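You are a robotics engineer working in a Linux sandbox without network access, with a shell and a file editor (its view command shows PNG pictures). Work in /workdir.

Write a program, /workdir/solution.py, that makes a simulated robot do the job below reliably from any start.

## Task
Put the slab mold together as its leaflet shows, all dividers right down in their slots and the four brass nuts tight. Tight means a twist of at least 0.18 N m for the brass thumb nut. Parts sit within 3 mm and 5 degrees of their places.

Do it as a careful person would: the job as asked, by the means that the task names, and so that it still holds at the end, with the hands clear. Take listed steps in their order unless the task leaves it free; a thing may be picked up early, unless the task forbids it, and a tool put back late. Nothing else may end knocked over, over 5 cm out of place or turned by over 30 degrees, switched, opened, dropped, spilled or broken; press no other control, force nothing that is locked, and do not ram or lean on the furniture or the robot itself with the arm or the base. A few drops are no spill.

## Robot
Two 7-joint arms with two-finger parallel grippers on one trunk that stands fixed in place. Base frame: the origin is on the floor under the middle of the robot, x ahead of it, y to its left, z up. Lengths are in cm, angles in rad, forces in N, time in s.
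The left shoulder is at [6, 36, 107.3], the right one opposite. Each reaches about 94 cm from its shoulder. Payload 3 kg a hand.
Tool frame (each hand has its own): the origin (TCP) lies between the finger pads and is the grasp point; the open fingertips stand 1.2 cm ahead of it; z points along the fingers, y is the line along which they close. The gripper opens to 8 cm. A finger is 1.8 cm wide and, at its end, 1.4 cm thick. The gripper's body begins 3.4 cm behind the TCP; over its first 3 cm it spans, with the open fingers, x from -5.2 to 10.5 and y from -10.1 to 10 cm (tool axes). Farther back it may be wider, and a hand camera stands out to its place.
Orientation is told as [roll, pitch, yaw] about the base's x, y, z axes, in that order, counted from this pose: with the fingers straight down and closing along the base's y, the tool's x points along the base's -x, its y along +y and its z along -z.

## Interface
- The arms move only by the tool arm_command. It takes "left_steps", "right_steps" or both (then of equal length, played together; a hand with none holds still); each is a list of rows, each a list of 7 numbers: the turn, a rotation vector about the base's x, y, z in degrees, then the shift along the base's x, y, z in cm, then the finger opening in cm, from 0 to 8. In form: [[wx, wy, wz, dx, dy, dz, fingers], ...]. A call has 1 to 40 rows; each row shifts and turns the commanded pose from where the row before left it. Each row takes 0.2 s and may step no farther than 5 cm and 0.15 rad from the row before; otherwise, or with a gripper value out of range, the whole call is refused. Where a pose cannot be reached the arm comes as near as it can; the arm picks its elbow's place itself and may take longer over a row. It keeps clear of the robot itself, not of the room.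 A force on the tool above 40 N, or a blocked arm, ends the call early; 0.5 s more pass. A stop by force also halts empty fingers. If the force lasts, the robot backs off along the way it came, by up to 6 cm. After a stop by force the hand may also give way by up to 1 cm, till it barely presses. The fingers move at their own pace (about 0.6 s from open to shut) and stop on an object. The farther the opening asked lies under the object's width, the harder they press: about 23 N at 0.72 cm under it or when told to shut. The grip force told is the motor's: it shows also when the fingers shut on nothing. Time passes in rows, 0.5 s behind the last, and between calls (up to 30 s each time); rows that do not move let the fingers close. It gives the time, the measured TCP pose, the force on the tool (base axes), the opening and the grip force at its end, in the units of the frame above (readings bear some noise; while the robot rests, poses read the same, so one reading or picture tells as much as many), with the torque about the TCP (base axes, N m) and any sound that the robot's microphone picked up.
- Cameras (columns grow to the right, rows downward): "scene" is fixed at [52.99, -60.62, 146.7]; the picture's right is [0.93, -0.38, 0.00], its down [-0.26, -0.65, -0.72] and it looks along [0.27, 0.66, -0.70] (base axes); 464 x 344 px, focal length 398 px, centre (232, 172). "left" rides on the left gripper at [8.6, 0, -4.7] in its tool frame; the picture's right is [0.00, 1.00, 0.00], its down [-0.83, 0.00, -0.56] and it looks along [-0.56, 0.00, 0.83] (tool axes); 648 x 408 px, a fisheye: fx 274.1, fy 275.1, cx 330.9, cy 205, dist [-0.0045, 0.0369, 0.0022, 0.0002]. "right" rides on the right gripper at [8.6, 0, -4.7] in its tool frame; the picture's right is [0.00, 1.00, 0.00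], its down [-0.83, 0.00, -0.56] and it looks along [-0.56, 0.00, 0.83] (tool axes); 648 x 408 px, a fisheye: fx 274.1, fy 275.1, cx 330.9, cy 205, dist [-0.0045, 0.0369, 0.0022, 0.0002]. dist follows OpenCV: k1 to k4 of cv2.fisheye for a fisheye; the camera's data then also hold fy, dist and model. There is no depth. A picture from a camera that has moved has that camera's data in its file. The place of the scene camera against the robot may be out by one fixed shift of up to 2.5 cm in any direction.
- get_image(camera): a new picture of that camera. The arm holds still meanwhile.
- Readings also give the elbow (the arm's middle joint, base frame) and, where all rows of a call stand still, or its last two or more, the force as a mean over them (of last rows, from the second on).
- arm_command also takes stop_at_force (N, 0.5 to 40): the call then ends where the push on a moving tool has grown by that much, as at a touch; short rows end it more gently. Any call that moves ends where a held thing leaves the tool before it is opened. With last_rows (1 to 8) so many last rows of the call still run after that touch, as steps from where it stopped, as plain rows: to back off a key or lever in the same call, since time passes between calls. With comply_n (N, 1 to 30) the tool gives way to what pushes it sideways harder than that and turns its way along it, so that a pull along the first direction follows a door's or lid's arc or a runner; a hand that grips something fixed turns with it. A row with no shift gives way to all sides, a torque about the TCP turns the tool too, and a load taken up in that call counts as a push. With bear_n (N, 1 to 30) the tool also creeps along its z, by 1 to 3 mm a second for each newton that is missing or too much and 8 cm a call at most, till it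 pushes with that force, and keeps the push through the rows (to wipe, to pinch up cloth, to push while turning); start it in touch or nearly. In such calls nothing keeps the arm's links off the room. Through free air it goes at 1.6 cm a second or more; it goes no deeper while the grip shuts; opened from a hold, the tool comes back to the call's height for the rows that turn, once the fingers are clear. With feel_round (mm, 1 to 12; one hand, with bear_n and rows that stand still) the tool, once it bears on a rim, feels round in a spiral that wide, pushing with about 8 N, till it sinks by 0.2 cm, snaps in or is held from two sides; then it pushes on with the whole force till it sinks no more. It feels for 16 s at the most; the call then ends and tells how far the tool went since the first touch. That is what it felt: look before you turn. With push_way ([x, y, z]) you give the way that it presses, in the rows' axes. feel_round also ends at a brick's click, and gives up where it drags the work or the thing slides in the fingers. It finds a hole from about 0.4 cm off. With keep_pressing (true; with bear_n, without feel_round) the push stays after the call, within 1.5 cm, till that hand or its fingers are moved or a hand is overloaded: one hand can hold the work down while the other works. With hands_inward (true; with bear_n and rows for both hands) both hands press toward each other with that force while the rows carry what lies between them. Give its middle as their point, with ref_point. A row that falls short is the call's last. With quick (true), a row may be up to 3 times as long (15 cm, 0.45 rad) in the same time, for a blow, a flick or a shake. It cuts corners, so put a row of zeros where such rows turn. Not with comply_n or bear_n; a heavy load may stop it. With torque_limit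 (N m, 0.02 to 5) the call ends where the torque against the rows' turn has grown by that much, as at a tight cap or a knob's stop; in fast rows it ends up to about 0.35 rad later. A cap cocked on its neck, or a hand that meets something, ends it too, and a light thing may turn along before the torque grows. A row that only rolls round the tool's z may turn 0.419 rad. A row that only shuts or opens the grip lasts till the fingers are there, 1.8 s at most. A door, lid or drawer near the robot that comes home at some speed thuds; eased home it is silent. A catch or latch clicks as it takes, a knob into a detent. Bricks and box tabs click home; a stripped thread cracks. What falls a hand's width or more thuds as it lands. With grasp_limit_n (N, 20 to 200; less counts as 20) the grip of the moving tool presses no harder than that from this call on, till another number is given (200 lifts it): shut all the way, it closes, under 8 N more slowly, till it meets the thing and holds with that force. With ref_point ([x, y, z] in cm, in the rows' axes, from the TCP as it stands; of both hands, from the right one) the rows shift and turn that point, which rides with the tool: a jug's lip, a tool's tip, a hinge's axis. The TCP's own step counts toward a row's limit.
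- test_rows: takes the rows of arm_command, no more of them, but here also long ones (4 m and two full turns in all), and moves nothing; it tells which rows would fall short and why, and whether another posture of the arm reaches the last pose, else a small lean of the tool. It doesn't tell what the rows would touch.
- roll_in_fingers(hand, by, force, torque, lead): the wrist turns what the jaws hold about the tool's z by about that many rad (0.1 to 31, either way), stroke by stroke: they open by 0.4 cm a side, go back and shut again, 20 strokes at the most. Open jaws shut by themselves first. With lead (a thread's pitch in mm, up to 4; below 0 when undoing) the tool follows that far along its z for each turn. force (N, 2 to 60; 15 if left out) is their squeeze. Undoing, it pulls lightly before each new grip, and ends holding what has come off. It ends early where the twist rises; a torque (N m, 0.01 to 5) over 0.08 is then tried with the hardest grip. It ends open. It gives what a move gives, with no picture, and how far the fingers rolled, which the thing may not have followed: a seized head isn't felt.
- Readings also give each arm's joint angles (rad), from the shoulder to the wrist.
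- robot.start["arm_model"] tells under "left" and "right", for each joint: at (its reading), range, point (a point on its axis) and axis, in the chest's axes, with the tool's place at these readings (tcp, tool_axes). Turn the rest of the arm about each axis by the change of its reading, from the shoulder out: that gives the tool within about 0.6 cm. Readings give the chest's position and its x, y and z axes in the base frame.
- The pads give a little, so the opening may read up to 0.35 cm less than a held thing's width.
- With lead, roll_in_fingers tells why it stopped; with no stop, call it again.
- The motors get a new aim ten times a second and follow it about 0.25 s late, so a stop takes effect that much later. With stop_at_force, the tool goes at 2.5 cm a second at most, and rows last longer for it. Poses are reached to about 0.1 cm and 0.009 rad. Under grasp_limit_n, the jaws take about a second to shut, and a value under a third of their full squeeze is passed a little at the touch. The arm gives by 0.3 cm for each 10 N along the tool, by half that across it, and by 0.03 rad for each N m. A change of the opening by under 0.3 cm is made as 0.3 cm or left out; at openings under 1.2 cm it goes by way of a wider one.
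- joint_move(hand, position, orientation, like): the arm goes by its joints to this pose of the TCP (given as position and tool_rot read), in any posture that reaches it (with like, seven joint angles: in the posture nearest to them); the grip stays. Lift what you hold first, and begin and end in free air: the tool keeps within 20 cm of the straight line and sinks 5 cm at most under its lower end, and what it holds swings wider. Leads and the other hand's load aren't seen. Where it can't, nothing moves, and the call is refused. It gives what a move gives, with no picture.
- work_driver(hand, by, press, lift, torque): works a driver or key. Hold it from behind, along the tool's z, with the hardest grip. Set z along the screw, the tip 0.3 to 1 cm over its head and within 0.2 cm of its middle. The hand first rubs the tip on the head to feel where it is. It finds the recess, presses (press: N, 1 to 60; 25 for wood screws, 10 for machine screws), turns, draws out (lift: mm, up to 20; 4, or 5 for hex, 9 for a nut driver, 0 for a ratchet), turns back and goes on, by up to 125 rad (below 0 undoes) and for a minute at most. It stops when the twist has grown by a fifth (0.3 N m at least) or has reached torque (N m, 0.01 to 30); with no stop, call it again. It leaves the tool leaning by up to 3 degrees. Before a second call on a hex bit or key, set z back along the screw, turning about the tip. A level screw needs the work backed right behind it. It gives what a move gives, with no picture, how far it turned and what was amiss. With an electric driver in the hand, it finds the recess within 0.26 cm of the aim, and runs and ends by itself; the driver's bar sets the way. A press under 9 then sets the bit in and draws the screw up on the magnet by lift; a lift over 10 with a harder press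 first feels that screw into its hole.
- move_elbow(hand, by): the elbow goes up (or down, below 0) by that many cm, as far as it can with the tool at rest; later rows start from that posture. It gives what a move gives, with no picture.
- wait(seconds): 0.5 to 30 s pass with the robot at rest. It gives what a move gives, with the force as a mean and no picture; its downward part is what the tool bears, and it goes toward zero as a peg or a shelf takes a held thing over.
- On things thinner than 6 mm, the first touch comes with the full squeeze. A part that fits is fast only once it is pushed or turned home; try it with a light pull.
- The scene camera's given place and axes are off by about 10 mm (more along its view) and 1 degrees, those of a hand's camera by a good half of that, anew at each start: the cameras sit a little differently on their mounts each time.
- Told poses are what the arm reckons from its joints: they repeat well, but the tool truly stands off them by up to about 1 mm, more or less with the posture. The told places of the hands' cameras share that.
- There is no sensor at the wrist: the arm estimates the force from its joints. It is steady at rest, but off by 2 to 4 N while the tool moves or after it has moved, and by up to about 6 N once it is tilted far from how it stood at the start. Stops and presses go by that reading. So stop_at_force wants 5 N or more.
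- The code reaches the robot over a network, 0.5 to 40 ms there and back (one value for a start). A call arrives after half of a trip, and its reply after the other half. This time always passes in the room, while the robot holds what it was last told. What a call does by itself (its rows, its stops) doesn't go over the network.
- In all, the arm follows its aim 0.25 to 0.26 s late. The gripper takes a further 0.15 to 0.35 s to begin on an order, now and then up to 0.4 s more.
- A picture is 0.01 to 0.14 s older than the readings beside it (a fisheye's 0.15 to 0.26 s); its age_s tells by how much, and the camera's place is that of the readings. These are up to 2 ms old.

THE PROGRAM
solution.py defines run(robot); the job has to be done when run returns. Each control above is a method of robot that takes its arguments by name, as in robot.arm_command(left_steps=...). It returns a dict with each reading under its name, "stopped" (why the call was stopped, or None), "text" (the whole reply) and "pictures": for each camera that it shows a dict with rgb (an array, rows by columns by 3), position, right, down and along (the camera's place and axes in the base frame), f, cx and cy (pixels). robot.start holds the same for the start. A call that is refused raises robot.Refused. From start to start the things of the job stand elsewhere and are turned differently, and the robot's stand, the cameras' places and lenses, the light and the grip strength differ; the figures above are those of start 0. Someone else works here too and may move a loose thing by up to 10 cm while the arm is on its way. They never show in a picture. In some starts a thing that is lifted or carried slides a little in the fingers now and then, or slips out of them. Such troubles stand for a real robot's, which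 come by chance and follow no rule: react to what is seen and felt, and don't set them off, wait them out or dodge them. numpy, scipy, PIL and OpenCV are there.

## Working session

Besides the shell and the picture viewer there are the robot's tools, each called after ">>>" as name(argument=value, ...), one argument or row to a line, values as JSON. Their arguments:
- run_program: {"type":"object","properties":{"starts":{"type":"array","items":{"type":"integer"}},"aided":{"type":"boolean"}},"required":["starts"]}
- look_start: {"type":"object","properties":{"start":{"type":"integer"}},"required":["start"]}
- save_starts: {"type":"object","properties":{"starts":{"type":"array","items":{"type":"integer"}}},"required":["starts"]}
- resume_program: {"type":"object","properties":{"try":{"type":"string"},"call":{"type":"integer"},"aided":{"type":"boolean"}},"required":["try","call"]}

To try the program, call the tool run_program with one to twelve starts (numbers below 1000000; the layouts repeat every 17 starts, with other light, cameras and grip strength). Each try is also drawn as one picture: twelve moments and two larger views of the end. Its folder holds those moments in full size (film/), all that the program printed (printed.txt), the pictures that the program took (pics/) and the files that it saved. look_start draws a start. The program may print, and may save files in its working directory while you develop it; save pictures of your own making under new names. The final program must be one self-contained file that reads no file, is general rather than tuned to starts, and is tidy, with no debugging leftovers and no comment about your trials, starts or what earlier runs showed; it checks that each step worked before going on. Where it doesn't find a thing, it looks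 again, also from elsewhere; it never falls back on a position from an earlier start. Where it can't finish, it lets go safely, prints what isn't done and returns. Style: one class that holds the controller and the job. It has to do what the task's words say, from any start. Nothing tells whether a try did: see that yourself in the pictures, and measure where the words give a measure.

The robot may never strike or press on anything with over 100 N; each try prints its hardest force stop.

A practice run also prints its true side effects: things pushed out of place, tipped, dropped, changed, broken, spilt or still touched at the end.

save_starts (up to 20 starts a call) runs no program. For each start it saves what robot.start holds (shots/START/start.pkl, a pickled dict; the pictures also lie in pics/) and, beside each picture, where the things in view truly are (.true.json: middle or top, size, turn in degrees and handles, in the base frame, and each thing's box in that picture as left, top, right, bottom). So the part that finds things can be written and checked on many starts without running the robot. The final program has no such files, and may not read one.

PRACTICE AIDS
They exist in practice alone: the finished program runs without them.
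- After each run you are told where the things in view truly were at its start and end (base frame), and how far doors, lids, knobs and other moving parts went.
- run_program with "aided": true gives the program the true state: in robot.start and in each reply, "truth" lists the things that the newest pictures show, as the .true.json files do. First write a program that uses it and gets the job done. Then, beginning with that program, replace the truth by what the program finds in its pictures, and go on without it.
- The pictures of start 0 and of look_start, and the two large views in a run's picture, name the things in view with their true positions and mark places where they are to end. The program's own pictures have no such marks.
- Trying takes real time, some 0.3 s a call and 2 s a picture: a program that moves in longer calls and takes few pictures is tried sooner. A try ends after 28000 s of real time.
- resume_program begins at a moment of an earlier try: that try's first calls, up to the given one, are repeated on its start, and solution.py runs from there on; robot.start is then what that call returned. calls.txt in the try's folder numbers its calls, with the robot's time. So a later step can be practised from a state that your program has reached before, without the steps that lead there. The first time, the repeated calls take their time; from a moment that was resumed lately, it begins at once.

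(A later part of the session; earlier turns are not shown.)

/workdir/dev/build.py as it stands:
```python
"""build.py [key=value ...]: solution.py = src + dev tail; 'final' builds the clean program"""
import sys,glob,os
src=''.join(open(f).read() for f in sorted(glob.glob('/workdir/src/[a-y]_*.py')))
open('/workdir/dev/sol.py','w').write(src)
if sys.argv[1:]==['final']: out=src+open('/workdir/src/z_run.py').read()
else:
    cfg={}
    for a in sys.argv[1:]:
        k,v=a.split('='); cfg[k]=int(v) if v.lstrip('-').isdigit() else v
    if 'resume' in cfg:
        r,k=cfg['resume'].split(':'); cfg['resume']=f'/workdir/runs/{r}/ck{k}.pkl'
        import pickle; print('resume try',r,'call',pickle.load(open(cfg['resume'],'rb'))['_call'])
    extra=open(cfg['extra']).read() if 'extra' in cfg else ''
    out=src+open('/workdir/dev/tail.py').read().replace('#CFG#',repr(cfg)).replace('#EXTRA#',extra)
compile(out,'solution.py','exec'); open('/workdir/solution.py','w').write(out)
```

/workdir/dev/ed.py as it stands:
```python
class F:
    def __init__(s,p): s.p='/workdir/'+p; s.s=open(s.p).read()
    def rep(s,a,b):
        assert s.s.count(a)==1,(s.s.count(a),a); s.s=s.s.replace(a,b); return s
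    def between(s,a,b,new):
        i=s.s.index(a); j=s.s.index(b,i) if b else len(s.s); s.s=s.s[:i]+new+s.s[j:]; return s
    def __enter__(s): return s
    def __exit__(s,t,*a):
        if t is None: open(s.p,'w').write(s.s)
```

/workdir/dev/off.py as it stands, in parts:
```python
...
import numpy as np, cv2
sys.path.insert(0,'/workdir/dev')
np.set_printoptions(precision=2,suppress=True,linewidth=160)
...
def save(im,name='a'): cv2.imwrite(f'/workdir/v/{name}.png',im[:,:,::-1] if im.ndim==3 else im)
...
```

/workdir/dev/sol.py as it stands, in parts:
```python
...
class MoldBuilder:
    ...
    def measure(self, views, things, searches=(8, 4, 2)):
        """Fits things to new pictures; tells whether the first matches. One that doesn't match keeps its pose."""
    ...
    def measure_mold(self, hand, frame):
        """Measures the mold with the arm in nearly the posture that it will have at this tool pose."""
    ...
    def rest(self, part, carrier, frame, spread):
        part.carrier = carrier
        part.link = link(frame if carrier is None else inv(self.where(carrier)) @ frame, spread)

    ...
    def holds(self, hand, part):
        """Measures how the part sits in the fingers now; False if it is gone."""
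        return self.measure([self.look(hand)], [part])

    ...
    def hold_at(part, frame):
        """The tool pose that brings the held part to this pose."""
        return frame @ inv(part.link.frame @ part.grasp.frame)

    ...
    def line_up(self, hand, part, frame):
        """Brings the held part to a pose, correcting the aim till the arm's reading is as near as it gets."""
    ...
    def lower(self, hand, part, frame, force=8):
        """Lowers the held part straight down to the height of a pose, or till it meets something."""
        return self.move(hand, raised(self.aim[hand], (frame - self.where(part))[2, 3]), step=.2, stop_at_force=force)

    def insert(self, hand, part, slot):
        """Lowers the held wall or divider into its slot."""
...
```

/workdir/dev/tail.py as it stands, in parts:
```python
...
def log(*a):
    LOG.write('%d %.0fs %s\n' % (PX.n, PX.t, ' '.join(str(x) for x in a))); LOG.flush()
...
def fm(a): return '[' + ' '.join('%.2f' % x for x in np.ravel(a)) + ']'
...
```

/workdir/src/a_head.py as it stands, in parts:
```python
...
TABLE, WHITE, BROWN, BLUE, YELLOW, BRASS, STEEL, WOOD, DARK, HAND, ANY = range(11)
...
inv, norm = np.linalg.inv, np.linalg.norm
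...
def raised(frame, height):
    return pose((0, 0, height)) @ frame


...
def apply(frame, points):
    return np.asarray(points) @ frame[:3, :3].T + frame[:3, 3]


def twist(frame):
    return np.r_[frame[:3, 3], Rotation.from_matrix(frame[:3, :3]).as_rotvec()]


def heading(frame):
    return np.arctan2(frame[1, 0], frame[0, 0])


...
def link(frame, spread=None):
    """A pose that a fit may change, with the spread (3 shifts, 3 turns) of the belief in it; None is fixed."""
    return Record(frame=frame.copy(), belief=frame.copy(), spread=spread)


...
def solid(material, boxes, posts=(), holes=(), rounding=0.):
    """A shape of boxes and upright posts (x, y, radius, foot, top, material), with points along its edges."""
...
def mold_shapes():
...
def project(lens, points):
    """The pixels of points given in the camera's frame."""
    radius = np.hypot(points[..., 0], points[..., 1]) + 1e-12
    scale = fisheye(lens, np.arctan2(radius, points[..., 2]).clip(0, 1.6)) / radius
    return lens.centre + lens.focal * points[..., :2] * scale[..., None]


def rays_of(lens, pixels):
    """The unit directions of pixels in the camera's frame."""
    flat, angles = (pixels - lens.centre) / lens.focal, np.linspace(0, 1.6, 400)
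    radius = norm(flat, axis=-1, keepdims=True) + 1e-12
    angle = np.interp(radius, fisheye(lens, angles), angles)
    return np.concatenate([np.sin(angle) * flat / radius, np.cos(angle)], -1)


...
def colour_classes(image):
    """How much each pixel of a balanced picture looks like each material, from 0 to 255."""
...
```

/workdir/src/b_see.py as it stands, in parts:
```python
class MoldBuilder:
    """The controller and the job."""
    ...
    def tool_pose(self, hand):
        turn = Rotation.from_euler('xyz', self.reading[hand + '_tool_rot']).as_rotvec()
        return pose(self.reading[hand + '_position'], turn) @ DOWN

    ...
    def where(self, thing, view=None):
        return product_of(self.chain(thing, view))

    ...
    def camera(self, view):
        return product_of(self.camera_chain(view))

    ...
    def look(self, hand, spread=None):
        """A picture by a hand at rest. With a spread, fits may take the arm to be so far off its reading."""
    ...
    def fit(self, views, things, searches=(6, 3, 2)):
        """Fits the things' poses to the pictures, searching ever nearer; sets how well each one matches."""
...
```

>>> run_program(
  starts=[0,3,8],
)

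```text
start 0: the program ran to its end; ended at 860 s after 716 calls; force stops 0; side effects: none; picture: runs/010_start0/film.png
truly, at the start (base frame, cm): long mold wall middle [83.0, 24.2, 76.0], turned 3.0 degrees; short mold wall middle [63.7, -2.0, 76.0], turned 125.0 degrees; long divider middle [71.7, -11.4, 77.5], turned -3.0 degrees; long mold wall middle [81.7, 28.8, 76.0], turned -2.0 degrees; short mold wall middle [63.9, 18.7, 76.0], turned -67.0 degrees; long divider middle [71.5, -14.7, 77.5], turned -3.0 degrees; cross divider middle [71.3, -18.0, 77.5], turned -3.0 degrees; cross divider middle [71.1, -21.3, 77.5], turned -3.0 degrees; cross divider middle [70.9, -24.5, 77.5], turned -3.0 degrees; cross divider middle [70.7, -27.8, 77.5], turned -3.0 degrees; brass thumb nut middle [72.1, 40.1, 74.7], turned 162.0 degrees; brass thumb nut middle [65.7, 29.4, 74.7], turned 2.0 degrees; brass thumb nut middle [77.1, 35.8, 74.7], turned -150.0 degrees; brass thumb nut middle [85.8, 33.9, 74.7], turned 105.0 degrees; divider holder middle [71.2, -19.6, 74.9], turned -93.0 degrees; purple soap wedge middle [65.1, 45.8, 76.2], turned -179.0 degrees
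truly, at the end (base frame, cm): long mold wall middle [73.5, 6.9, 78.2], turned -90.0 degrees; short mold wall middle [66.5, -2.8, 78.2], turned -180.0 degrees; long divider middle [68.5, 6.9, 79.1], turned 91.0 degrees; long mold wall middle [59.6, 6.8, 78.2], turned 90.0 degrees; short mold wall middle [66.4, 16.5, 78.2], turned 0.0 degrees; long divider middle [64.4, 6.8, 79.1], turned 91.0 degrees; cross divider middle [66.4, 12.4, 79.1], turned 1.0 degrees; cross divider middle [66.5, 8.7, 79.1], turned 0.0 degrees; cross divider middle [66.5, 5.0, 79.1], turned 1.0 degrees; cross divider middle [66.5, 1.4, 79.1], turned 0.0 degrees; brass thumb nut middle [72.1, 40.1, 74.7], turned 162.0 degrees; brass thumb nut middle [65.7, 29.4, 74.7], turned 2.0 degrees; brass thumb nut middle [77.1, 35.8, 74.7], turned -150.0 degrees; brass thumb nut middle [85.8, 33.9, 74.7], turned 105.0 degrees; slab mold base middle [66.6, 6.8, 77.7], turned -90.0 degrees; purple soap wedge middle [65.1, 45.8, 76.2], turned -179.0 degrees
nut 1 real 878

start 3: the program ran to its end; ended at 556 s after 435 calls; force stops 0; side effects: slab long0 is still touched; picture: runs/010_start3/film.png
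truly, at the start (base frame, cm): long mold wall middle [70.4, 23.8, 76.0], turned -180.0 degrees; short mold wall middle [66.5, 0.9, 76.0], turned -86.0 degrees; long divider middle [80.1, -11.2, 77.5], turned 9.0 degrees; long mold wall middle [75.6, 30.4, 76.0], turned 8.0 degrees; short mold wall middle [67.6, -14.7, 76.0], turned -93.0 degrees; long divider middle [80.6, -14.5, 77.5], turned 9.0 degrees; cross divider middle [81.1, -17.7, 77.5], turned 9.0 degrees; cross divider middle [81.6, -21.0, 77.5], turned 9.0 degrees; cross divider middle [82.1, -24.3, 77.5], turned 9.0 degrees; cross divider middle [82.6, -27.5, 77.5], turned 9.0 degrees; brass thumb nut middle [59.5, 33.9, 74.7], turned 15.0 degrees; brass thumb nut middle [73.4, 38.4, 74.7], turned 10.0 degrees; brass thumb nut middle [84.0, 41.1, 74.7], turned -169.0 degrees; brass thumb nut middle [92.4, 26.0, 74.7], turned 174.0 degrees; purple soap wedge middle [65.1, 45.8, 76.2], turned -179.0 degrees; divider holder middle [81.3, -19.4, 74.9], turned -81.0 degrees
truly, at the end (base frame, cm): long mold wall middle [73.1, 6.9, 78.2], turned -90.0 degrees; short mold wall middle [66.1, 16.6, 78.2], turned 0.0 degrees; long divider middle [68.2, 6.9, 79.2], turned 91.0 degrees; long mold wall middle [59.2, 7.0, 78.2], turned 90.0 degrees; short mold wall middle [66.2, -2.6, 78.2], turned 180.0 degrees; long divider middle [64.1, 6.9, 79.1], turned 90.0 degrees; cross divider middle [81.1, -18.1, 77.5], turned 8.0 degrees; cross divider middle [81.6, -21.4, 77.5], turned 8.0 degrees; cross divider middle [82.1, -24.6, 77.5], turned 8.0 degrees; cross divider middle [82.6, -27.9, 77.5], turned 8.0 degrees; brass thumb nut middle [59.5, 33.9, 74.7], turned 15.0 degrees; brass thumb nut middle [73.4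, 38.4, 74.7], turned 10.0 degrees; brass thumb nut middle [84.0, 41.1, 74.7], turned -169.0 degrees; brass thumb nut middle [92.4, 26.0, 74.7], turned 174.0 degrees; slab mold base middle [66.2, 7.0, 77.7], turned -90.0 degrees; purple soap wedge middle [65.1, 45.8, 76.2], turned -179.0 degrees
long divider 2 RuntimeError('insert failed') real 531

start 8: the program ran to its end; ended at 698 s after 565 calls; force stops 0; side effects: slab long1 is still touched; picture: runs/010_start8/film.png
truly, at the start (base frame, cm): long mold wall middle [87.5, 25.7, 76.0], turned 1.0 degrees; short mold wall middle [67.3, -6.0, 76.0], turned 103.0 degrees; long divider middle [82.3, -9.3, 77.5], turned -1.0 degrees; long mold wall middle [81.1, 30.8, 76.0], turned 2.0 degrees; short mold wall middle [64.5, 14.4, 76.0], turned -135.0 degrees; long divider middle [82.3, -12.6, 77.5], turned -1.0 degrees; cross divider middle [82.2, -15.9, 77.5], turned -1.0 degrees; cross divider middle [82.2, -19.2, 77.5], turned -1.0 degrees; cross divider middle [82.1, -22.5, 77.5], turned -1.0 degrees; cross divider middle [82.1, -25.8, 77.5], turned -1.0 degrees; brass thumb nut middle [66.5, 39.0, 74.7], turned -163.0 degrees; brass thumb nut middle [63.0, 23.2, 74.7], turned 125.0 degrees; brass thumb nut middle [76.7, 39.5, 74.7], turned -11.0 degrees; brass thumb nut middle [90.9, 42.8, 74.7], turned -115.0 degrees; purple soap wedge middle [65.1, 45.8, 76.2], turned -179.0 degrees; divider holder middle [82.2, -17.5, 74.9], turned -91.0 degrees
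truly, at the end (base frame, cm): long mold wall middle [73.3, 6.9, 78.2], turned -90.0 degrees; short mold wall middle [66.3, -2.7, 78.2], turned 180.0 degrees; long divider middle [82.3, -9.3, 77.5], turned -1.0 degrees; long mold wall middle [59.4, 6.9, 78.2], turned 90.0 degrees; short mold wall middle [66.6, 16.5, 78.2], turned 0.0 degrees; long divider middle [64.4, 8.0, 81.2], turned 89.0 degrees; cross divider middle [82.2, -15.9, 77.5], turned -1.0 degrees; cross divider middle [82.2, -19.2, 77.5], turned -1.0 degrees; cross divider middle [82.1, -22.5, 77.5], turned -1.0 degrees; cross divider middle [82.1, -25.8, 77.5], turned -1.0 degrees; brass thumb nut middle [66.5, 39.0, 74.7], turned -163.0 degrees; brass thumb nut middle [76.7, 39.5, 74.7], turned -11.0 degrees; brass thumb nut middle [90.9, 42.8, 74.7], turned -115.0 degrees; slab mold base middle [66.4, 6.8, 77.7], turned -90.0 degrees; purple soap wedge middle [65.1, 45.8, 76.2], turned -179.0 degrees; purple soap wedge middle [64.7, 53.3, 76.2], turned 3.0 degrees
long divider 1 RuntimeError('insert failed') real 699
```

```bash
cd /workdir && for s in 0 3 8; do echo "--- $s"; grep -c "" runs/010_start$s/log.txt; awk '/=== STEP/{printf "\n%s %s:",$5,$6} /lined up/{printf " try"} /STOP/{printf " stop"}' runs/010_start$s/log.txt; echo; done; awk '/STEP 6/{p=1} p' runs/010_start3/log.txt | cut -c1-150 | head -32;  awk '/STEP 5/{p=1} p' runs/010_start8/log.txt | cut -c1-150 | head -24
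```

```text
--- 0
185

0 the: try
1 drawing:
2 the: try
3 short: try
4 short: try
5 long: try
6 long: try
7 cross: try
8 cross: try
9 cross: try
10 cross: try
11 nut:
--- 3
123

0 the: try
1 drawing:
2 the: try
3 short: try
4 short: try
5 long: try
6 long: try
--- 8
150

0 the: try
1 drawing:
2 the: try
3 short: try
4 short: try
5 long: try stop try stop try stop try stop try stop
385 499s === STEP 6 long divider 2
391 507s   measure True blue[T] m0.62 n298 [80.12 -11.49 74.69 1.30 -0.04 8.21]
395 511s   measure True blue[T] m0.67 n206 [80.14 -11.42 74.68 2.39 0.17 8.14]
397 513s approach True blue right cost 1.0 off -0.0 lean -5 skew 0.00 [ 80.14 -11.42  74.68]
398 515s grip right 0.0 0.3 43.1
402 519s   measure True blue[right] m0.61 n134 [0.03 -0.03 0.05 -0.01 -0.11 -0.04]
410 530s   measure True base[T] m0.38 n44 [66.18 6.88 74.06 -0.00 0.01 90.15] l56/1313 l92/1166 s25/235 s69/539 b46/807
412 532s   measure True blue[right] m0.63 n129 [0.02 -0.03 0.06 -0.01 0.02 -0.04]
426 546s   lined up [0.04 -0.02 0.05 0.04 0.04 -0.01]
427 547s   lowered True [-0.05 -0.05 0.01 -0.05 0.01 -0.05] h 3.43 F [-0.3, 1.1, 2.2] M [0.05, -0.01, 0.02]
429 549s   measure True blue[right] m0.69 n135 [0.02 -0.03 0.06 -0.01 0.03 -0.02]
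430 551s   lowered True [-0.02 -0.03 -0.04 -0.02 0.02 -0.11] h 1.43 F [0.2, 1.2, 1.8] M [-0.07, -0.08, 0.0]
432 552s   measure True blue[right] m0.48 n137 [-0.03 -0.03 0.10 0.00 0.05 -0.02]
433 554s   lowered True [0.05 -0.01 0.07 0.05 0.04 0.00] h -0.02 F [-0.2, -0.1, 2.1] M [0.16, -0.05, 0.11]
435 556s   measure False blue[right] m0.13 n136 [-0.03 -0.03 0.10 0.00 0.05 -0.02]
435 556s FAILED Traceback (most recent call last):
  File "solution.py", line 1162, in run
    step()
    ~~~~^^
  File "solution.py", line 1067, in <lambda>
    yield f'{NAME[kind]} {number}', lambda kind=kind, slot=slot: self.install(kind, slot)
                                                                 ~~~~~~~~~~~~^^^^^^^^^^^^
  File "solution.py", line 997, in install
    raise RuntimeError('insert failed')
RuntimeError: insert failed

435 556s end long divider 2 RuntimeError('insert failed')
385 512s === STEP 5 long divider 1
390 522s   measure True blue[T] m0.72 n517 [82.20 -12.50 74.49 -0.16 -0.30 178.95]
394 527s   measure True blue[T] m0.60 n295 [82.24 -12.52 74.44 -0.12 0.41 178.87]
396 528s approach True blue right cost 2.2 off 0.0 lean -5 skew 0.00 [ 82.24 -12.52  74.44]
397 530s grip right 0.0 0.31 26.9
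401 535s   measure True blue[right] m0.46 n235 [-0.06 0.14 -0.01 -0.13 0.03 -0.06]
409 544s   measure True base[T] m0.58 n53 [66.29 6.90 73.90 0.01 0.02 89.36] l58/1225 l92/1226 s62/271 s79/624
411 546s   measure True blue[right] m0.41 n190 [-0.08 0.16 0.01 -0.68 -0.02 -0.09]
437 571s   lined up [-0.01 0.02 0.02 -0.01 -0.05 -0.07]
438 572s   lowered True [-0.08 0.08 0.36 -0.08 -0.00 0.20] h 3.43 F [-3.5, 1.3, 2.0] M [0.14, -0.46, -0.13]
440 574s   measure True blue[right] m0.51 n205 [-0.11 0.18 0.04 -0.65 -0.08 -0.31]
441 577s STOP arm_command stopped in row 12 (right hand): force's line, as far along as 
441 577s NOT ARRIVED right [64.32  6.83 82.34] [64.39, 6.8, 83.07]  [-2.9, 1.4, -2.2]
441 577s   lowered False [-0.01 0.10 0.51 -0.01 0.07 0.37] h 1.43 F [-2.9, 1.4, -2.2] M [-0.03, -0.26, -0.19]
443 578s   measure True blue[right] m0.29 n226 [0.04 0.10 -0.00 -0.18 -0.00 -0.49]
451 584s   measure True base[T] m0.52 n48 [66.32 6.92 73.88 0.01 0.01 89.47] l57/1234 l91/1311 s68/321 s73/645
453 586s   measure True blue[right] m0.66 n196 [-0.08 0.10 0.10 -0.44 -0.04 -0.40]
465 599s   lined up [0.01 0.02 -0.05 0.01 -0.04 -0.00]
466 600s   lowered True [0.04 0.03 -0.04 0.04 -0.03 0.01] h 3.42 F [-3.3, -0.1, -2.7] M [0.21, -0.18, -0.3]
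468 602s   measure True blue[right] m0.37 n232 [0.09 0.09 -0.04 -0.23 -0.01 -0.41]
469 604s STOP arm_command stopped in row 11 (right hand): force's line, as far along as 
469 604s NOT ARRIVED right [64.39  6.83 82.5 ] [64.39, 6.92, 83.06]  [-3.3, 1.3, -1.1]
469 604s   lowered False [0.14 0.14 0.56 0.14 0.08 0.46] h 1.42 F [-3.3, 1.3, -1.1] M [-0.19, -0.27, -0.11]
471 606s   measure True blue[right] m0.30 n236 [0.11 0.10 -0.06 -0.16 0.01 -0.49]
```

```bash
cd /workdir && cat > dev/x_nut.py <<'E'
def screw_on(m, hand, part, slot):
    r = m.robot
    m.measure_mold(hand, m.hold_at(part, m.where(m.base) @ slot)); m.holds(hand, part)
    seat = m.seat(part, slot)
    m.line_up(hand, part, raised(seat, 1.3 + .5))
    m.lower(hand, part, raised(seat, .8))
    m.holds(hand, part)
    def st(tag): log(tag, fm(twist(inv(seat) @ m.tool_pose(hand))[:3]), 'yaw %.2f' % heading(m.tool_pose(hand)), 'F', m.reading[hand + '_ft_force'], 'M', m.reading[hand + '_moment'], 'w', m.reading[hand + '_grip_width'], [l for l in m.reading['text'].split('\n') if 'allow' in l])
    st('touch')
    for k in range(8):
        m.reading = r.roll_in_fingers(hand=hand, by=6.28 if k < 2 else 12.56, force=15, torque=.3, lead=1.5)
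        st('rolled'); m.aim[hand] = m.tool_pose(hand); m.opening[hand] = m.reading[hand + '_grip_width']
        if k == 0: m.rest(part, m.base, raised(seat, 1.1), (.1, .1, .5, .01, .01, .01))
        m.measure([m.look(hand)], [part], (14, 8, 4, 2))
    raise RuntimeError('end')
MoldBuilder.screw_on = screw_on
E
python3 dev/build.py resume=010_start0:11 extra=dev/x_nut.py dump=1
```

```text
resume try 010_start0 call 716
```

>>> resume_program(
  try="010_start0",
  call=716,
)

```text
start 0: the program ran to its end; ended at 1262 s after 63 calls; force stops 0; side effects: none; picture: runs/011_start0/film.png
truly, at the start (base frame, cm): long mold wall middle [83.0, 24.2, 76.0], turned 3.0 degrees; short mold wall middle [63.7, -2.0, 76.0], turned 125.0 degrees; long divider middle [71.7, -11.4, 77.5], turned -3.0 degrees; long mold wall middle [81.7, 28.8, 76.0], turned -2.0 degrees; short mold wall middle [63.9, 18.7, 76.0], turned -67.0 degrees; long divider middle [71.5, -14.7, 77.5], turned -3.0 degrees; cross divider middle [71.3, -18.0, 77.5], turned -3.0 degrees; cross divider middle [71.1, -21.3, 77.5], turned -3.0 degrees; cross divider middle [70.9, -24.5, 77.5], turned -3.0 degrees; cross divider middle [70.7, -27.8, 77.5], turned -3.0 degrees; brass thumb nut middle [72.1, 40.1, 74.7], turned 162.0 degrees; brass thumb nut middle [65.7, 29.4, 74.7], turned 2.0 degrees; brass thumb nut middle [77.1, 35.8, 74.7], turned -150.0 degrees; brass thumb nut middle [85.8, 33.9, 74.7], turned 105.0 degrees; divider holder middle [71.2, -19.6, 74.9], turned -93.0 degrees; purple soap wedge middle [65.1, 45.8, 76.2], turned -179.0 degrees
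truly, at the end (base frame, cm): long mold wall middle [73.5, 7.1, 78.2], turned -90.0 degrees; short mold wall middle [66.5, -2.6, 78.2], turned -180.0 degrees; long divider middle [68.5, 7.0, 79.1], turned 90.0 degrees; long mold wall middle [59.6, 7.0, 78.2], turned 90.0 degrees; short mold wall middle [66.4, 16.6, 78.2], turned 0.0 degrees; long divider middle [64.4, 7.0, 79.1], turned 90.0 degrees; cross divider middle [66.4, 12.5, 79.1], turned 0.0 degrees; cross divider middle [66.4, 8.8, 79.1], turned 0.0 degrees; cross divider middle [66.5, 5.2, 79.1], turned 0.0 degrees; cross divider middle [66.4, 1.5, 79.1], turned 0.0 degrees; brass thumb nut middle [72.1, 40.1, 74.7], turned 162.0 degrees; brass thumb nut middle [59.6, 18.2, 80.9], turned 170.0 degrees; brass thumb nut middle [77.1, 35.8, 74.7], turned -150.0 degrees; brass thumb nut middle [85.8, 33.9, 74.7], turned 105.0 degrees; slab mold base middle [66.5, 7.0, 77.7], turned -90.0 degrees; purple soap wedge middle [65.1, 45.8, 76.2], turned -179.0 degrees
nut 1 RuntimeError('end') real 492
```

```bash
cd /workdir && cat runs/011_start0/log.txt | cut -c1-420 | head -60; ls runs/011_start0/fit
```

```text
716 0s === STEP 11 nut 1
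723 871s   measure True nut[T] m0.67 n82 [65.71 29.39 73.80 0.32 0.06 17.42]
727 878s   measure True nut[T] m0.39 n122 [65.77 29.23 73.83 0.02 0.00 13.19]
729 879s approach True nut left cost 1.1 off 0.0 lean 0 skew 0.00 [65.77 29.23 73.83]
730 882s grip left 0.0 2.54 23.3
734 886s   measure True nut[left] m0.46 n77 [0.05 0.03 0.05 0.01 0.05 -0.01]
740 892s   measure True base[T] m0.75 n327 [66.45 6.87 73.91 0.04 0.02 90.20] l61/706 l86/737 s70/479 s42/152 b59/365 b51/307 y59/451 y75/260 y52/315 y52/272
742 894s   measure True nut[left] m0.50 n61 [0.17 0.02 -0.01 0.02 -0.04 -0.00]
752 905s   lined up [0.03 -0.03 0.04 0.03 -0.03 0.03]
753 907s STOP arm_command stopped in row 6 (left hand): force's line, as far along as th
753 907s NOT ARRIVED left [59.52 17.93 82.09] [59.59, 17.9, 82.8]  [-1.5, -0.1, 0.3]
753 907s   lowered False [0.04 -0.03 0.53 0.04 -0.03 0.52] h 4.85 F [-1.5, -0.1, 0.3] M [0.16, -0.07, -0.11]
755 908s   measure True nut[left] m0.41 n71 [0.09 0.00 0.03 0.01 0.01 -0.00]
755 908s touch [0.07 -0.20 2.68] yaw 1.83 F [-1.5, -0.2, 0.3] M [0.17, -0.07, -0.1] w 2.54 []
756 936s TEXT fingers rolled: 6.283 | strokes: 4
756 936s rolled [0.15 -0.09 2.64] yaw 1.83 F [-1.1, 0.0, 1.4] M [-0.08, -0.22, -0.02] w 4.0 []
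758 938s   measure True nut[B] m0.52 n118 [11.19 6.87 6.56 -0.06 0.47 -90.01]
759 966s TEXT fingers rolled: 6.283 | strokes: 4
759 966s rolled [0.13 -0.13 2.71] yaw 1.83 F [-1.0, -0.4, 0.6] M [0.01, -0.18, -0.05] w 3.89 []
761 968s   measure True nut[B] m0.46 n105 [11.19 6.88 6.44 0.08 -0.08 -90.04]
762 1018s TEXT fingers rolled: 12.566 | strokes: 6
762 1018s rolled [0.12 -0.16 2.72] yaw 1.83 F [-1.2, -2.1, 2.5] M [0.14, -0.22, -0.11] w 3.85 []
764 1020s   measure True nut[B] m0.37 n103 [11.16 6.85 5.94 -0.04 0.62 -89.88]
765 1078s TEXT fingers rolled: 12.566 | strokes: 7
765 1078s rolled [-0.07 -0.12 2.54] yaw -0.49 F [-3.0, -0.6, 1.1] M [0.08, -0.31, 0.09] w 3.85 []
767 1079s   measure False nut[B] m0.10 n85 [11.16 6.85 5.94 -0.04 0.62 -89.88]
768 1130s TEXT fingers rolled: 12.566 | strokes: 5
768 1130s rolled [0.10 -0.12 2.46] yaw -0.49 F [-2.4, -1.8, -0.7] M [0.26, -0.34, -0.12] w 3.87 []
770 1131s   measure False nut[B] m0.11 n72 [11.16 6.85 5.94 -0.04 0.62 -89.88]
771 1168s STOP roll_in_fingers the twist at the wrist rose to the torque asked for
771 1168s TEXT fingers rolled: 5.271 | strokes: 4
771 1168s rolled [-0.01 -0.09 2.51] yaw 0.53 F [0.4, -1.2, 1.4] M [0.12, -0.04, 0.1] w 3.85 []
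773 1169s   measure True nut[B] m0.44 n87 [11.18 6.99 5.44 0.15 -0.56 -90.45]
774 1198s STOP roll_in_fingers the twist at the wrist rose to the torque asked for
774 1198s TEXT fingers rolled: 1.937 | strokes: 4
774 1198s rolled [0.13 0.00 2.42] yaw 1.60 F [-1.8, -0.5, -0.4] M [0.02, -0.13, 0.01] w 3.85 []
776 1199s   measure False nut[B] m0.12 n79 [11.18 6.99 5.44 0.15 -0.56 -90.45]
777 1261s TEXT fingers rolled: 11.467 | strokes: 8
777 1261s rolled [0.16 0.07 2.54] yaw -0.44 F [-1.7, -0.5, -0.6] M [-0.03, -0.23, 0.05] w 3.83 []
779 1262s   measure False nut[B] m0.19 n77 [11.18 6.99 5.44 0.15 -0.56 -90.45]
779 1262s FAILED Traceback (most recent call last):
  File "solution.py", line 1178, in run
    step()
    ~~~~^^
  File "solution.py", line 1067, in <lambda>
    yield f'{NAME[kind]} {number}', lambda kind=kind, slot=slot: self.install(kind, slot)
                                                                 ~~~~~~~~~~~~^^^^^^^^^^^^
  File "solution.py", line 993, in install
    if (self.screw_on if kind == 'nut' else self.insert)(hand, part, variant):
       ~~~~~~~~~~~~~~~~~~~~~~~~~~~~~~~~~~~~~~~~~~~~~~~~~^^^^^^^^^^^^^^^^^^^^^
  File "solution.py", line 1156, in screw_on
    raise RuntimeError('end')
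RuntimeError: end

779 1262s end nut 1 RuntimeError('end')
723_left.jpg
727_left.jpg
734_left.jpg
737_left.jpg
740_left.jpg
742_left.jpg
755_left.jpg
758_left.jpg
761_left.jpg
764_left.jpg
767_left.jpg
770_left.jpg
773_left.jpg
776_left.jpg
779_left.jpg
```

```bash
cd /workdir && python3 - <<'E'
from PIL import Image
fs=['runs/011_start0/fit/%d_left.jpg'%k for k in (727,742,755,758,764,773)]
ims=[Image.open(f).crop((430,440,870,800)) for f in fs]
W=Image.new('RGB',(440*3,360*2))
for k,i in enumerate(ims): W.paste(i,(440*(k%3),360*(k//3)))
W.save('v/a.png')
E
```

```text
(no output)
```

View /workdir/v/a.png

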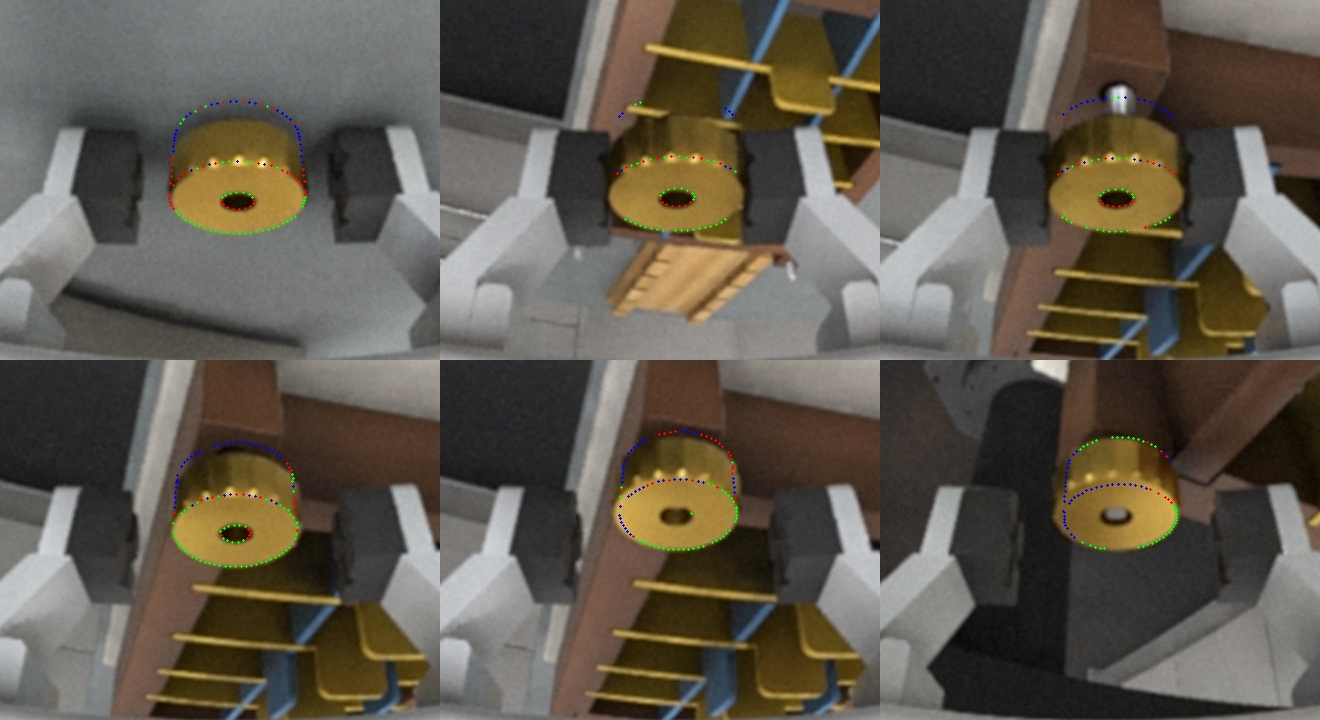

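```bash
cd /workdir && export OMP_NUM_THREADS=1 && cat > dev/dumps.py <<'E'
import sys; sys.path.insert(0,'/workdir/dev')
from off import *
SH=mold_shapes()
def load(path):
    d,vs,things,searches=pickle.load(open(path,'rb'))
    m=MoldBuilder.__new__(MoldBuilder); m.__dict__.update(d); m.shapes=SH
    for t in m.things+things: t.shape=SH[t.kind]
    for v in vs: v.image=np.float32(v.image); v.classes=colour_classes(v.image)
    return m,vs,things,searches
E
python3 - <<'E'
import sys; sys.path.insert(0,'/workdir/dev')
from dumps import *
ims=[]
for n in (755,758,761,764,767,770,773,776,779):
    m,(v,),th,_=load(f'/workdir/runs/011_start0/dump/{n:04d}.pkl')
    B=m.where(m.base); cam=m.camera(v)
    zs=np.arange(7.2,9.21,.2); pts=apply(B,[(11.25,6.9,z) for z in zs]); px=project(v.lens,apply(inv(cam),pts))
    im=cv2.resize(np.uint8(v.image.clip(0,255))[255:375,280:380],None,fx=3,fy=3,interpolation=cv2.INTER_CUBIC)
    for z,p in zip(zs,px):
        u=((p-(280,255)+.5)*3).astype(int); cv2.circle(im,tuple(map(int,u)),1,(255,0,0),-1); cv2.putText(im,'%.1f'%(z-7.6),(int(u[0])+25,int(u[1])+3),0,.3,(0,255,255))
    ims.append(im)
ims.append(0*im)
save(np.vstack([np.hstack(ims[:5]),np.hstack(ims[5:])]))
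E
ls shots/0 shots/0/pics | head -20
```

```text
shots/0:
pics
start.pkl

shots/0/pics:
000_left.json
000_left.png
000_left.true.json
000_right.json
000_right.png
000_right.true.json
000_scene.json
000_scene.png
000_scene.true.json
```

View /workdir/v/a.png

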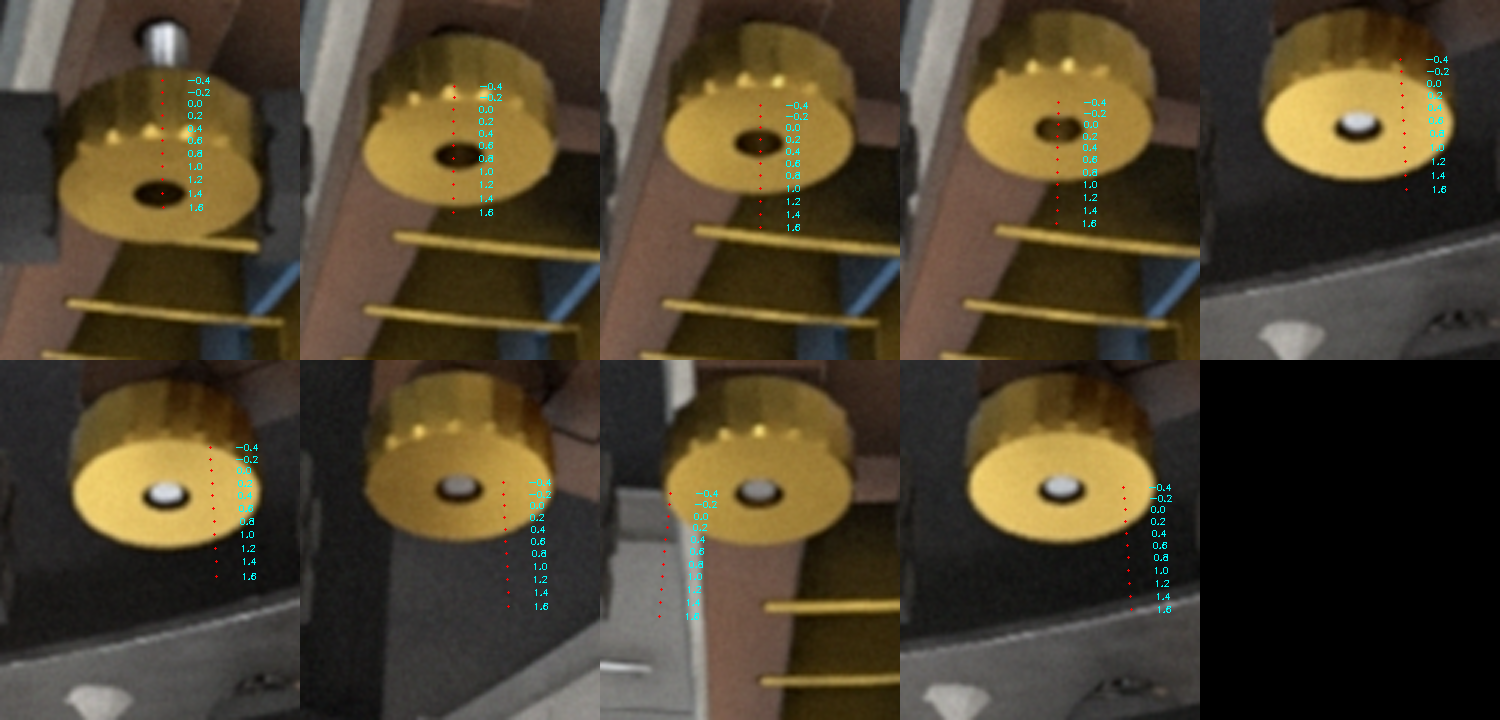

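```bash
cd /workdir && export OMP_NUM_THREADS=1 && python3 - <<'E'
import sys; sys.path.insert(0,'/workdir/dev')
from dumps import *
H={755:(159,194),758:(159,156),761:(158,143),764:(158,129),767:(158,127),770:(166,135),773:(159,128),776:(158,133),779:(162,130)}
B=None
for n,p in H.items():
    m,(v,),th,_=load(f'/workdir/runs/011_start0/dump/{n:04d}.pkl')
    B=m.where(m.base) if B is None else B; cam=inv(B)@m.camera(v)
    d=cam[:3,:3]@rays_of(v.lens,np.array(p)/3-.5+(280,255)); o=cam[:3,3]
    t=((np.array([11.25,6.9])-o[:2])@d[:2])/(d[:2]@d[:2]); q=o+t*d
    print(n,(q-(11.25,6.9,7.6)).round(2),'tool',(inv(B)@v.arms['left'].frame)[:3,3]-(11.25,6.9,6.2))
# nut side profile from 727
m,(v,),(nut,),_=load('/workdir/runs/011_start0/dump/0727.pkl')
for r,z0,rh in product((1.3,1.26),(.3,.4,.5,.6),(.33,)):
    m,(v,),(nut,),_=load('/workdir/runs/011_start0/dump/0727.pkl')
    nut.shape=solid(BRASS,[],[(0,0,r,z0,1.4,BRASS)],[(0,0,rh,z0,1.4)]); nut.link.belief[2,3]=m.table
    m.fit([v],[nut],(8,4,2)); print(r,z0,rh,'%.2f'%nut.match,nut.link.frame[:3,3])
E
grep -o '"name": "brass thumb nut"[^}]*' shots/0/pics/000_scene.true.json | head -1 | cut -c1-300; sed -n '/how far\|moving/p' runs/011_start0/*.txt | head -3
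```

```text
755 [-0.01  0.05  1.41] tool [-0.26 -0.02  2.68]
758 [ 0.02 -0.06  0.76] tool [-0.12 -0.1   2.68]
761 [-0.    0.01  0.63] tool [-0.17 -0.05  2.73]
764 [-0.    0.01  0.44] tool [-0.19 -0.06  2.75]
767 [-0.13  0.07  0.15] tool [-0.1   0.15  2.57]
770 [-0.15  0.08  0.13] tool [-0.09  0.01  2.5 ]
773 [-0.02 -0.01  0.18] tool [-0.1   0.12  2.53]
776 [ 0.   -0.06  0.07] tool [-0.02 -0.07  2.44]
779 [ 0.06 -0.03  0.14] tool [ 0.1  -0.05  2.58]
1.3 0.3 0.33 0.43 [65.84 29.12 73.76]
1.3 0.4 0.33 0.43 [65.77 29.2  73.81]
1.3 0.5 0.33 0.43 [65.77 29.2  73.81]
1.3 0.6 0.33 0.43 [65.79 29.18 73.8 ]
1.26 0.3 0.33 0.43 [65.8  29.2  73.82]
1.26 0.4 0.33 0.43 [65.79 29.22 73.83]
1.26 0.5 0.33 0.43 [65.81 29.2  73.82]
1.26 0.6 0.33 0.43 [65.8  29.21 73.83]
"name": "brass thumb nut", "centre": [72.1, 40.1, 74.7], "size": [2.6, 2.6, 1.4], "yaw": 162.0, "tilt": 0, "foot_top_z": [74.0, 75.4], "box": [165, 108, 174, 115]
```

```bash
cd /workdir && export OMP_NUM_THREADS=1
cat > dev/t_edge.py <<'E'
import sys; sys.path.insert(0,'/workdir/dev')
from dumps import *
def run(fs,tag=''):
    res={}
    for f in fs:
        m,vs,th,se=load(f); p=th[0]
        ms=m.fit(vs,th,se)
        for t in th:
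            if t.shown<20: continue
            key=t.kind+('H' if isinstance(t.carrier,str) else 'M' if t.slot is not None or t.kind=='base' else 'T')
            x=np.concatenate([e.miss for e in ms if e.thing is t]); w=np.concatenate([e.weight for e in ms if e.thing is t]); c=np.concatenate([e.crosswise for e in ms if e.thing is t])
            g=(w>.2)&(abs(x)<1)
            res.setdefault(key,[]).append((g.mean(),(w>.2).mean(),g[c].mean() if c.any() else np.nan,x[g].std() if g.any() else np.nan))
    for k,v in sorted(res.items()):
        v=np.array(v); print('%-8s n%3d good %.2f (p10 %.2f) found %.2f cross %.2f (p10 %.2f) rms %.2f'%(k,len(v),v[:,0].mean(),np.percentile(v[:,0],10),v[:,1].mean(),np.nanmean(v[:,2]),np.nanpercentile(v[:,2],10),np.nanmean(v[:,3])))
if __name__=='__main__':
    import warnings; warnings.simplefilter('ignore')
    run(sorted(glob.glob('/workdir/runs/010_start*/dump/*.pkl'))[::2])
E
time python3 dev/t_edge.py
python3 - <<'E'
from PIL import Image
import glob,re
L=open('runs/010_start0/log.txt').read().split('\n')
ns=[l.split()[0] for l in L if 'yellow[right]' in l]
print(ns)
sel=[ns[i] for i in (0,1,2,4,5,6,9,11,14,16)]
ims=[Image.open(f'runs/010_start0/fit/{n}_right.jpg').crop((590,0,730,816)) for n in sel]
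W=Image.new('RGB',(145*len(ims),816))
for k,i in enumerate(ims): W.paste(i,(145*k,0))
W.save('v/a.png')
E
```

```text
baseM    n 23 good 0.77 (p10 0.52) found 0.90 cross 0.93 (p10 0.96) rms 0.31
blueH    n 15 good 0.57 (p10 0.36) found 0.67 cross 0.54 (p10 0.46) rms 0.40
blueM    n  9 good 0.60 (p10 0.53) found 0.65 cross 0.42 (p10 0.31) rms 0.30
blueT    n  5 good 0.69 (p10 0.63) found 0.75 cross 0.59 (p10 0.54) rms 0.31
longH    n 15 good 0.72 (p10 0.64) found 0.85 cross 0.65 (p10 0.53) rms 0.39
longM    n 37 good 0.86 (p10 0.69) found 0.89 cross 0.87 (p10 0.80) rms 0.29
longT    n  6 good 0.74 (p10 0.63) found 0.81 cross 0.73 (p10 0.66) rms 0.42
shortH   n 19 good 0.82 (p10 0.71) found 0.91 cross 0.79 (p10 0.60) rms 0.31
shortM   n 24 good 0.82 (p10 0.73) found 0.85 cross 0.90 (p10 0.82) rms 0.29
shortT   n 11 good 0.79 (p10 0.74) found 0.88 cross 0.76 (p10 0.61) rms 0.40
yellowH  n  8 good 0.46 (p10 0.40) found 0.55 cross 0.48 (p10 0.33) rms 0.31
yellowM  n  6 good 0.65 (p10 0.62) found 0.67 cross 0.54 (p10 0.40) rms 0.19
yellowT  n  4 good 0.66 (p10 0.65) found 0.70 cross 0.39 (p10 0.28) rms 0.28
['519', '527', '552', '555', '558', '576', '584', '613', '616', '619', '637', '645', '658', '661', '664', '682', '690', '707', '710', '713']
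real	0m17.743s
user	0m17.354s
sys	0m0.316s
```

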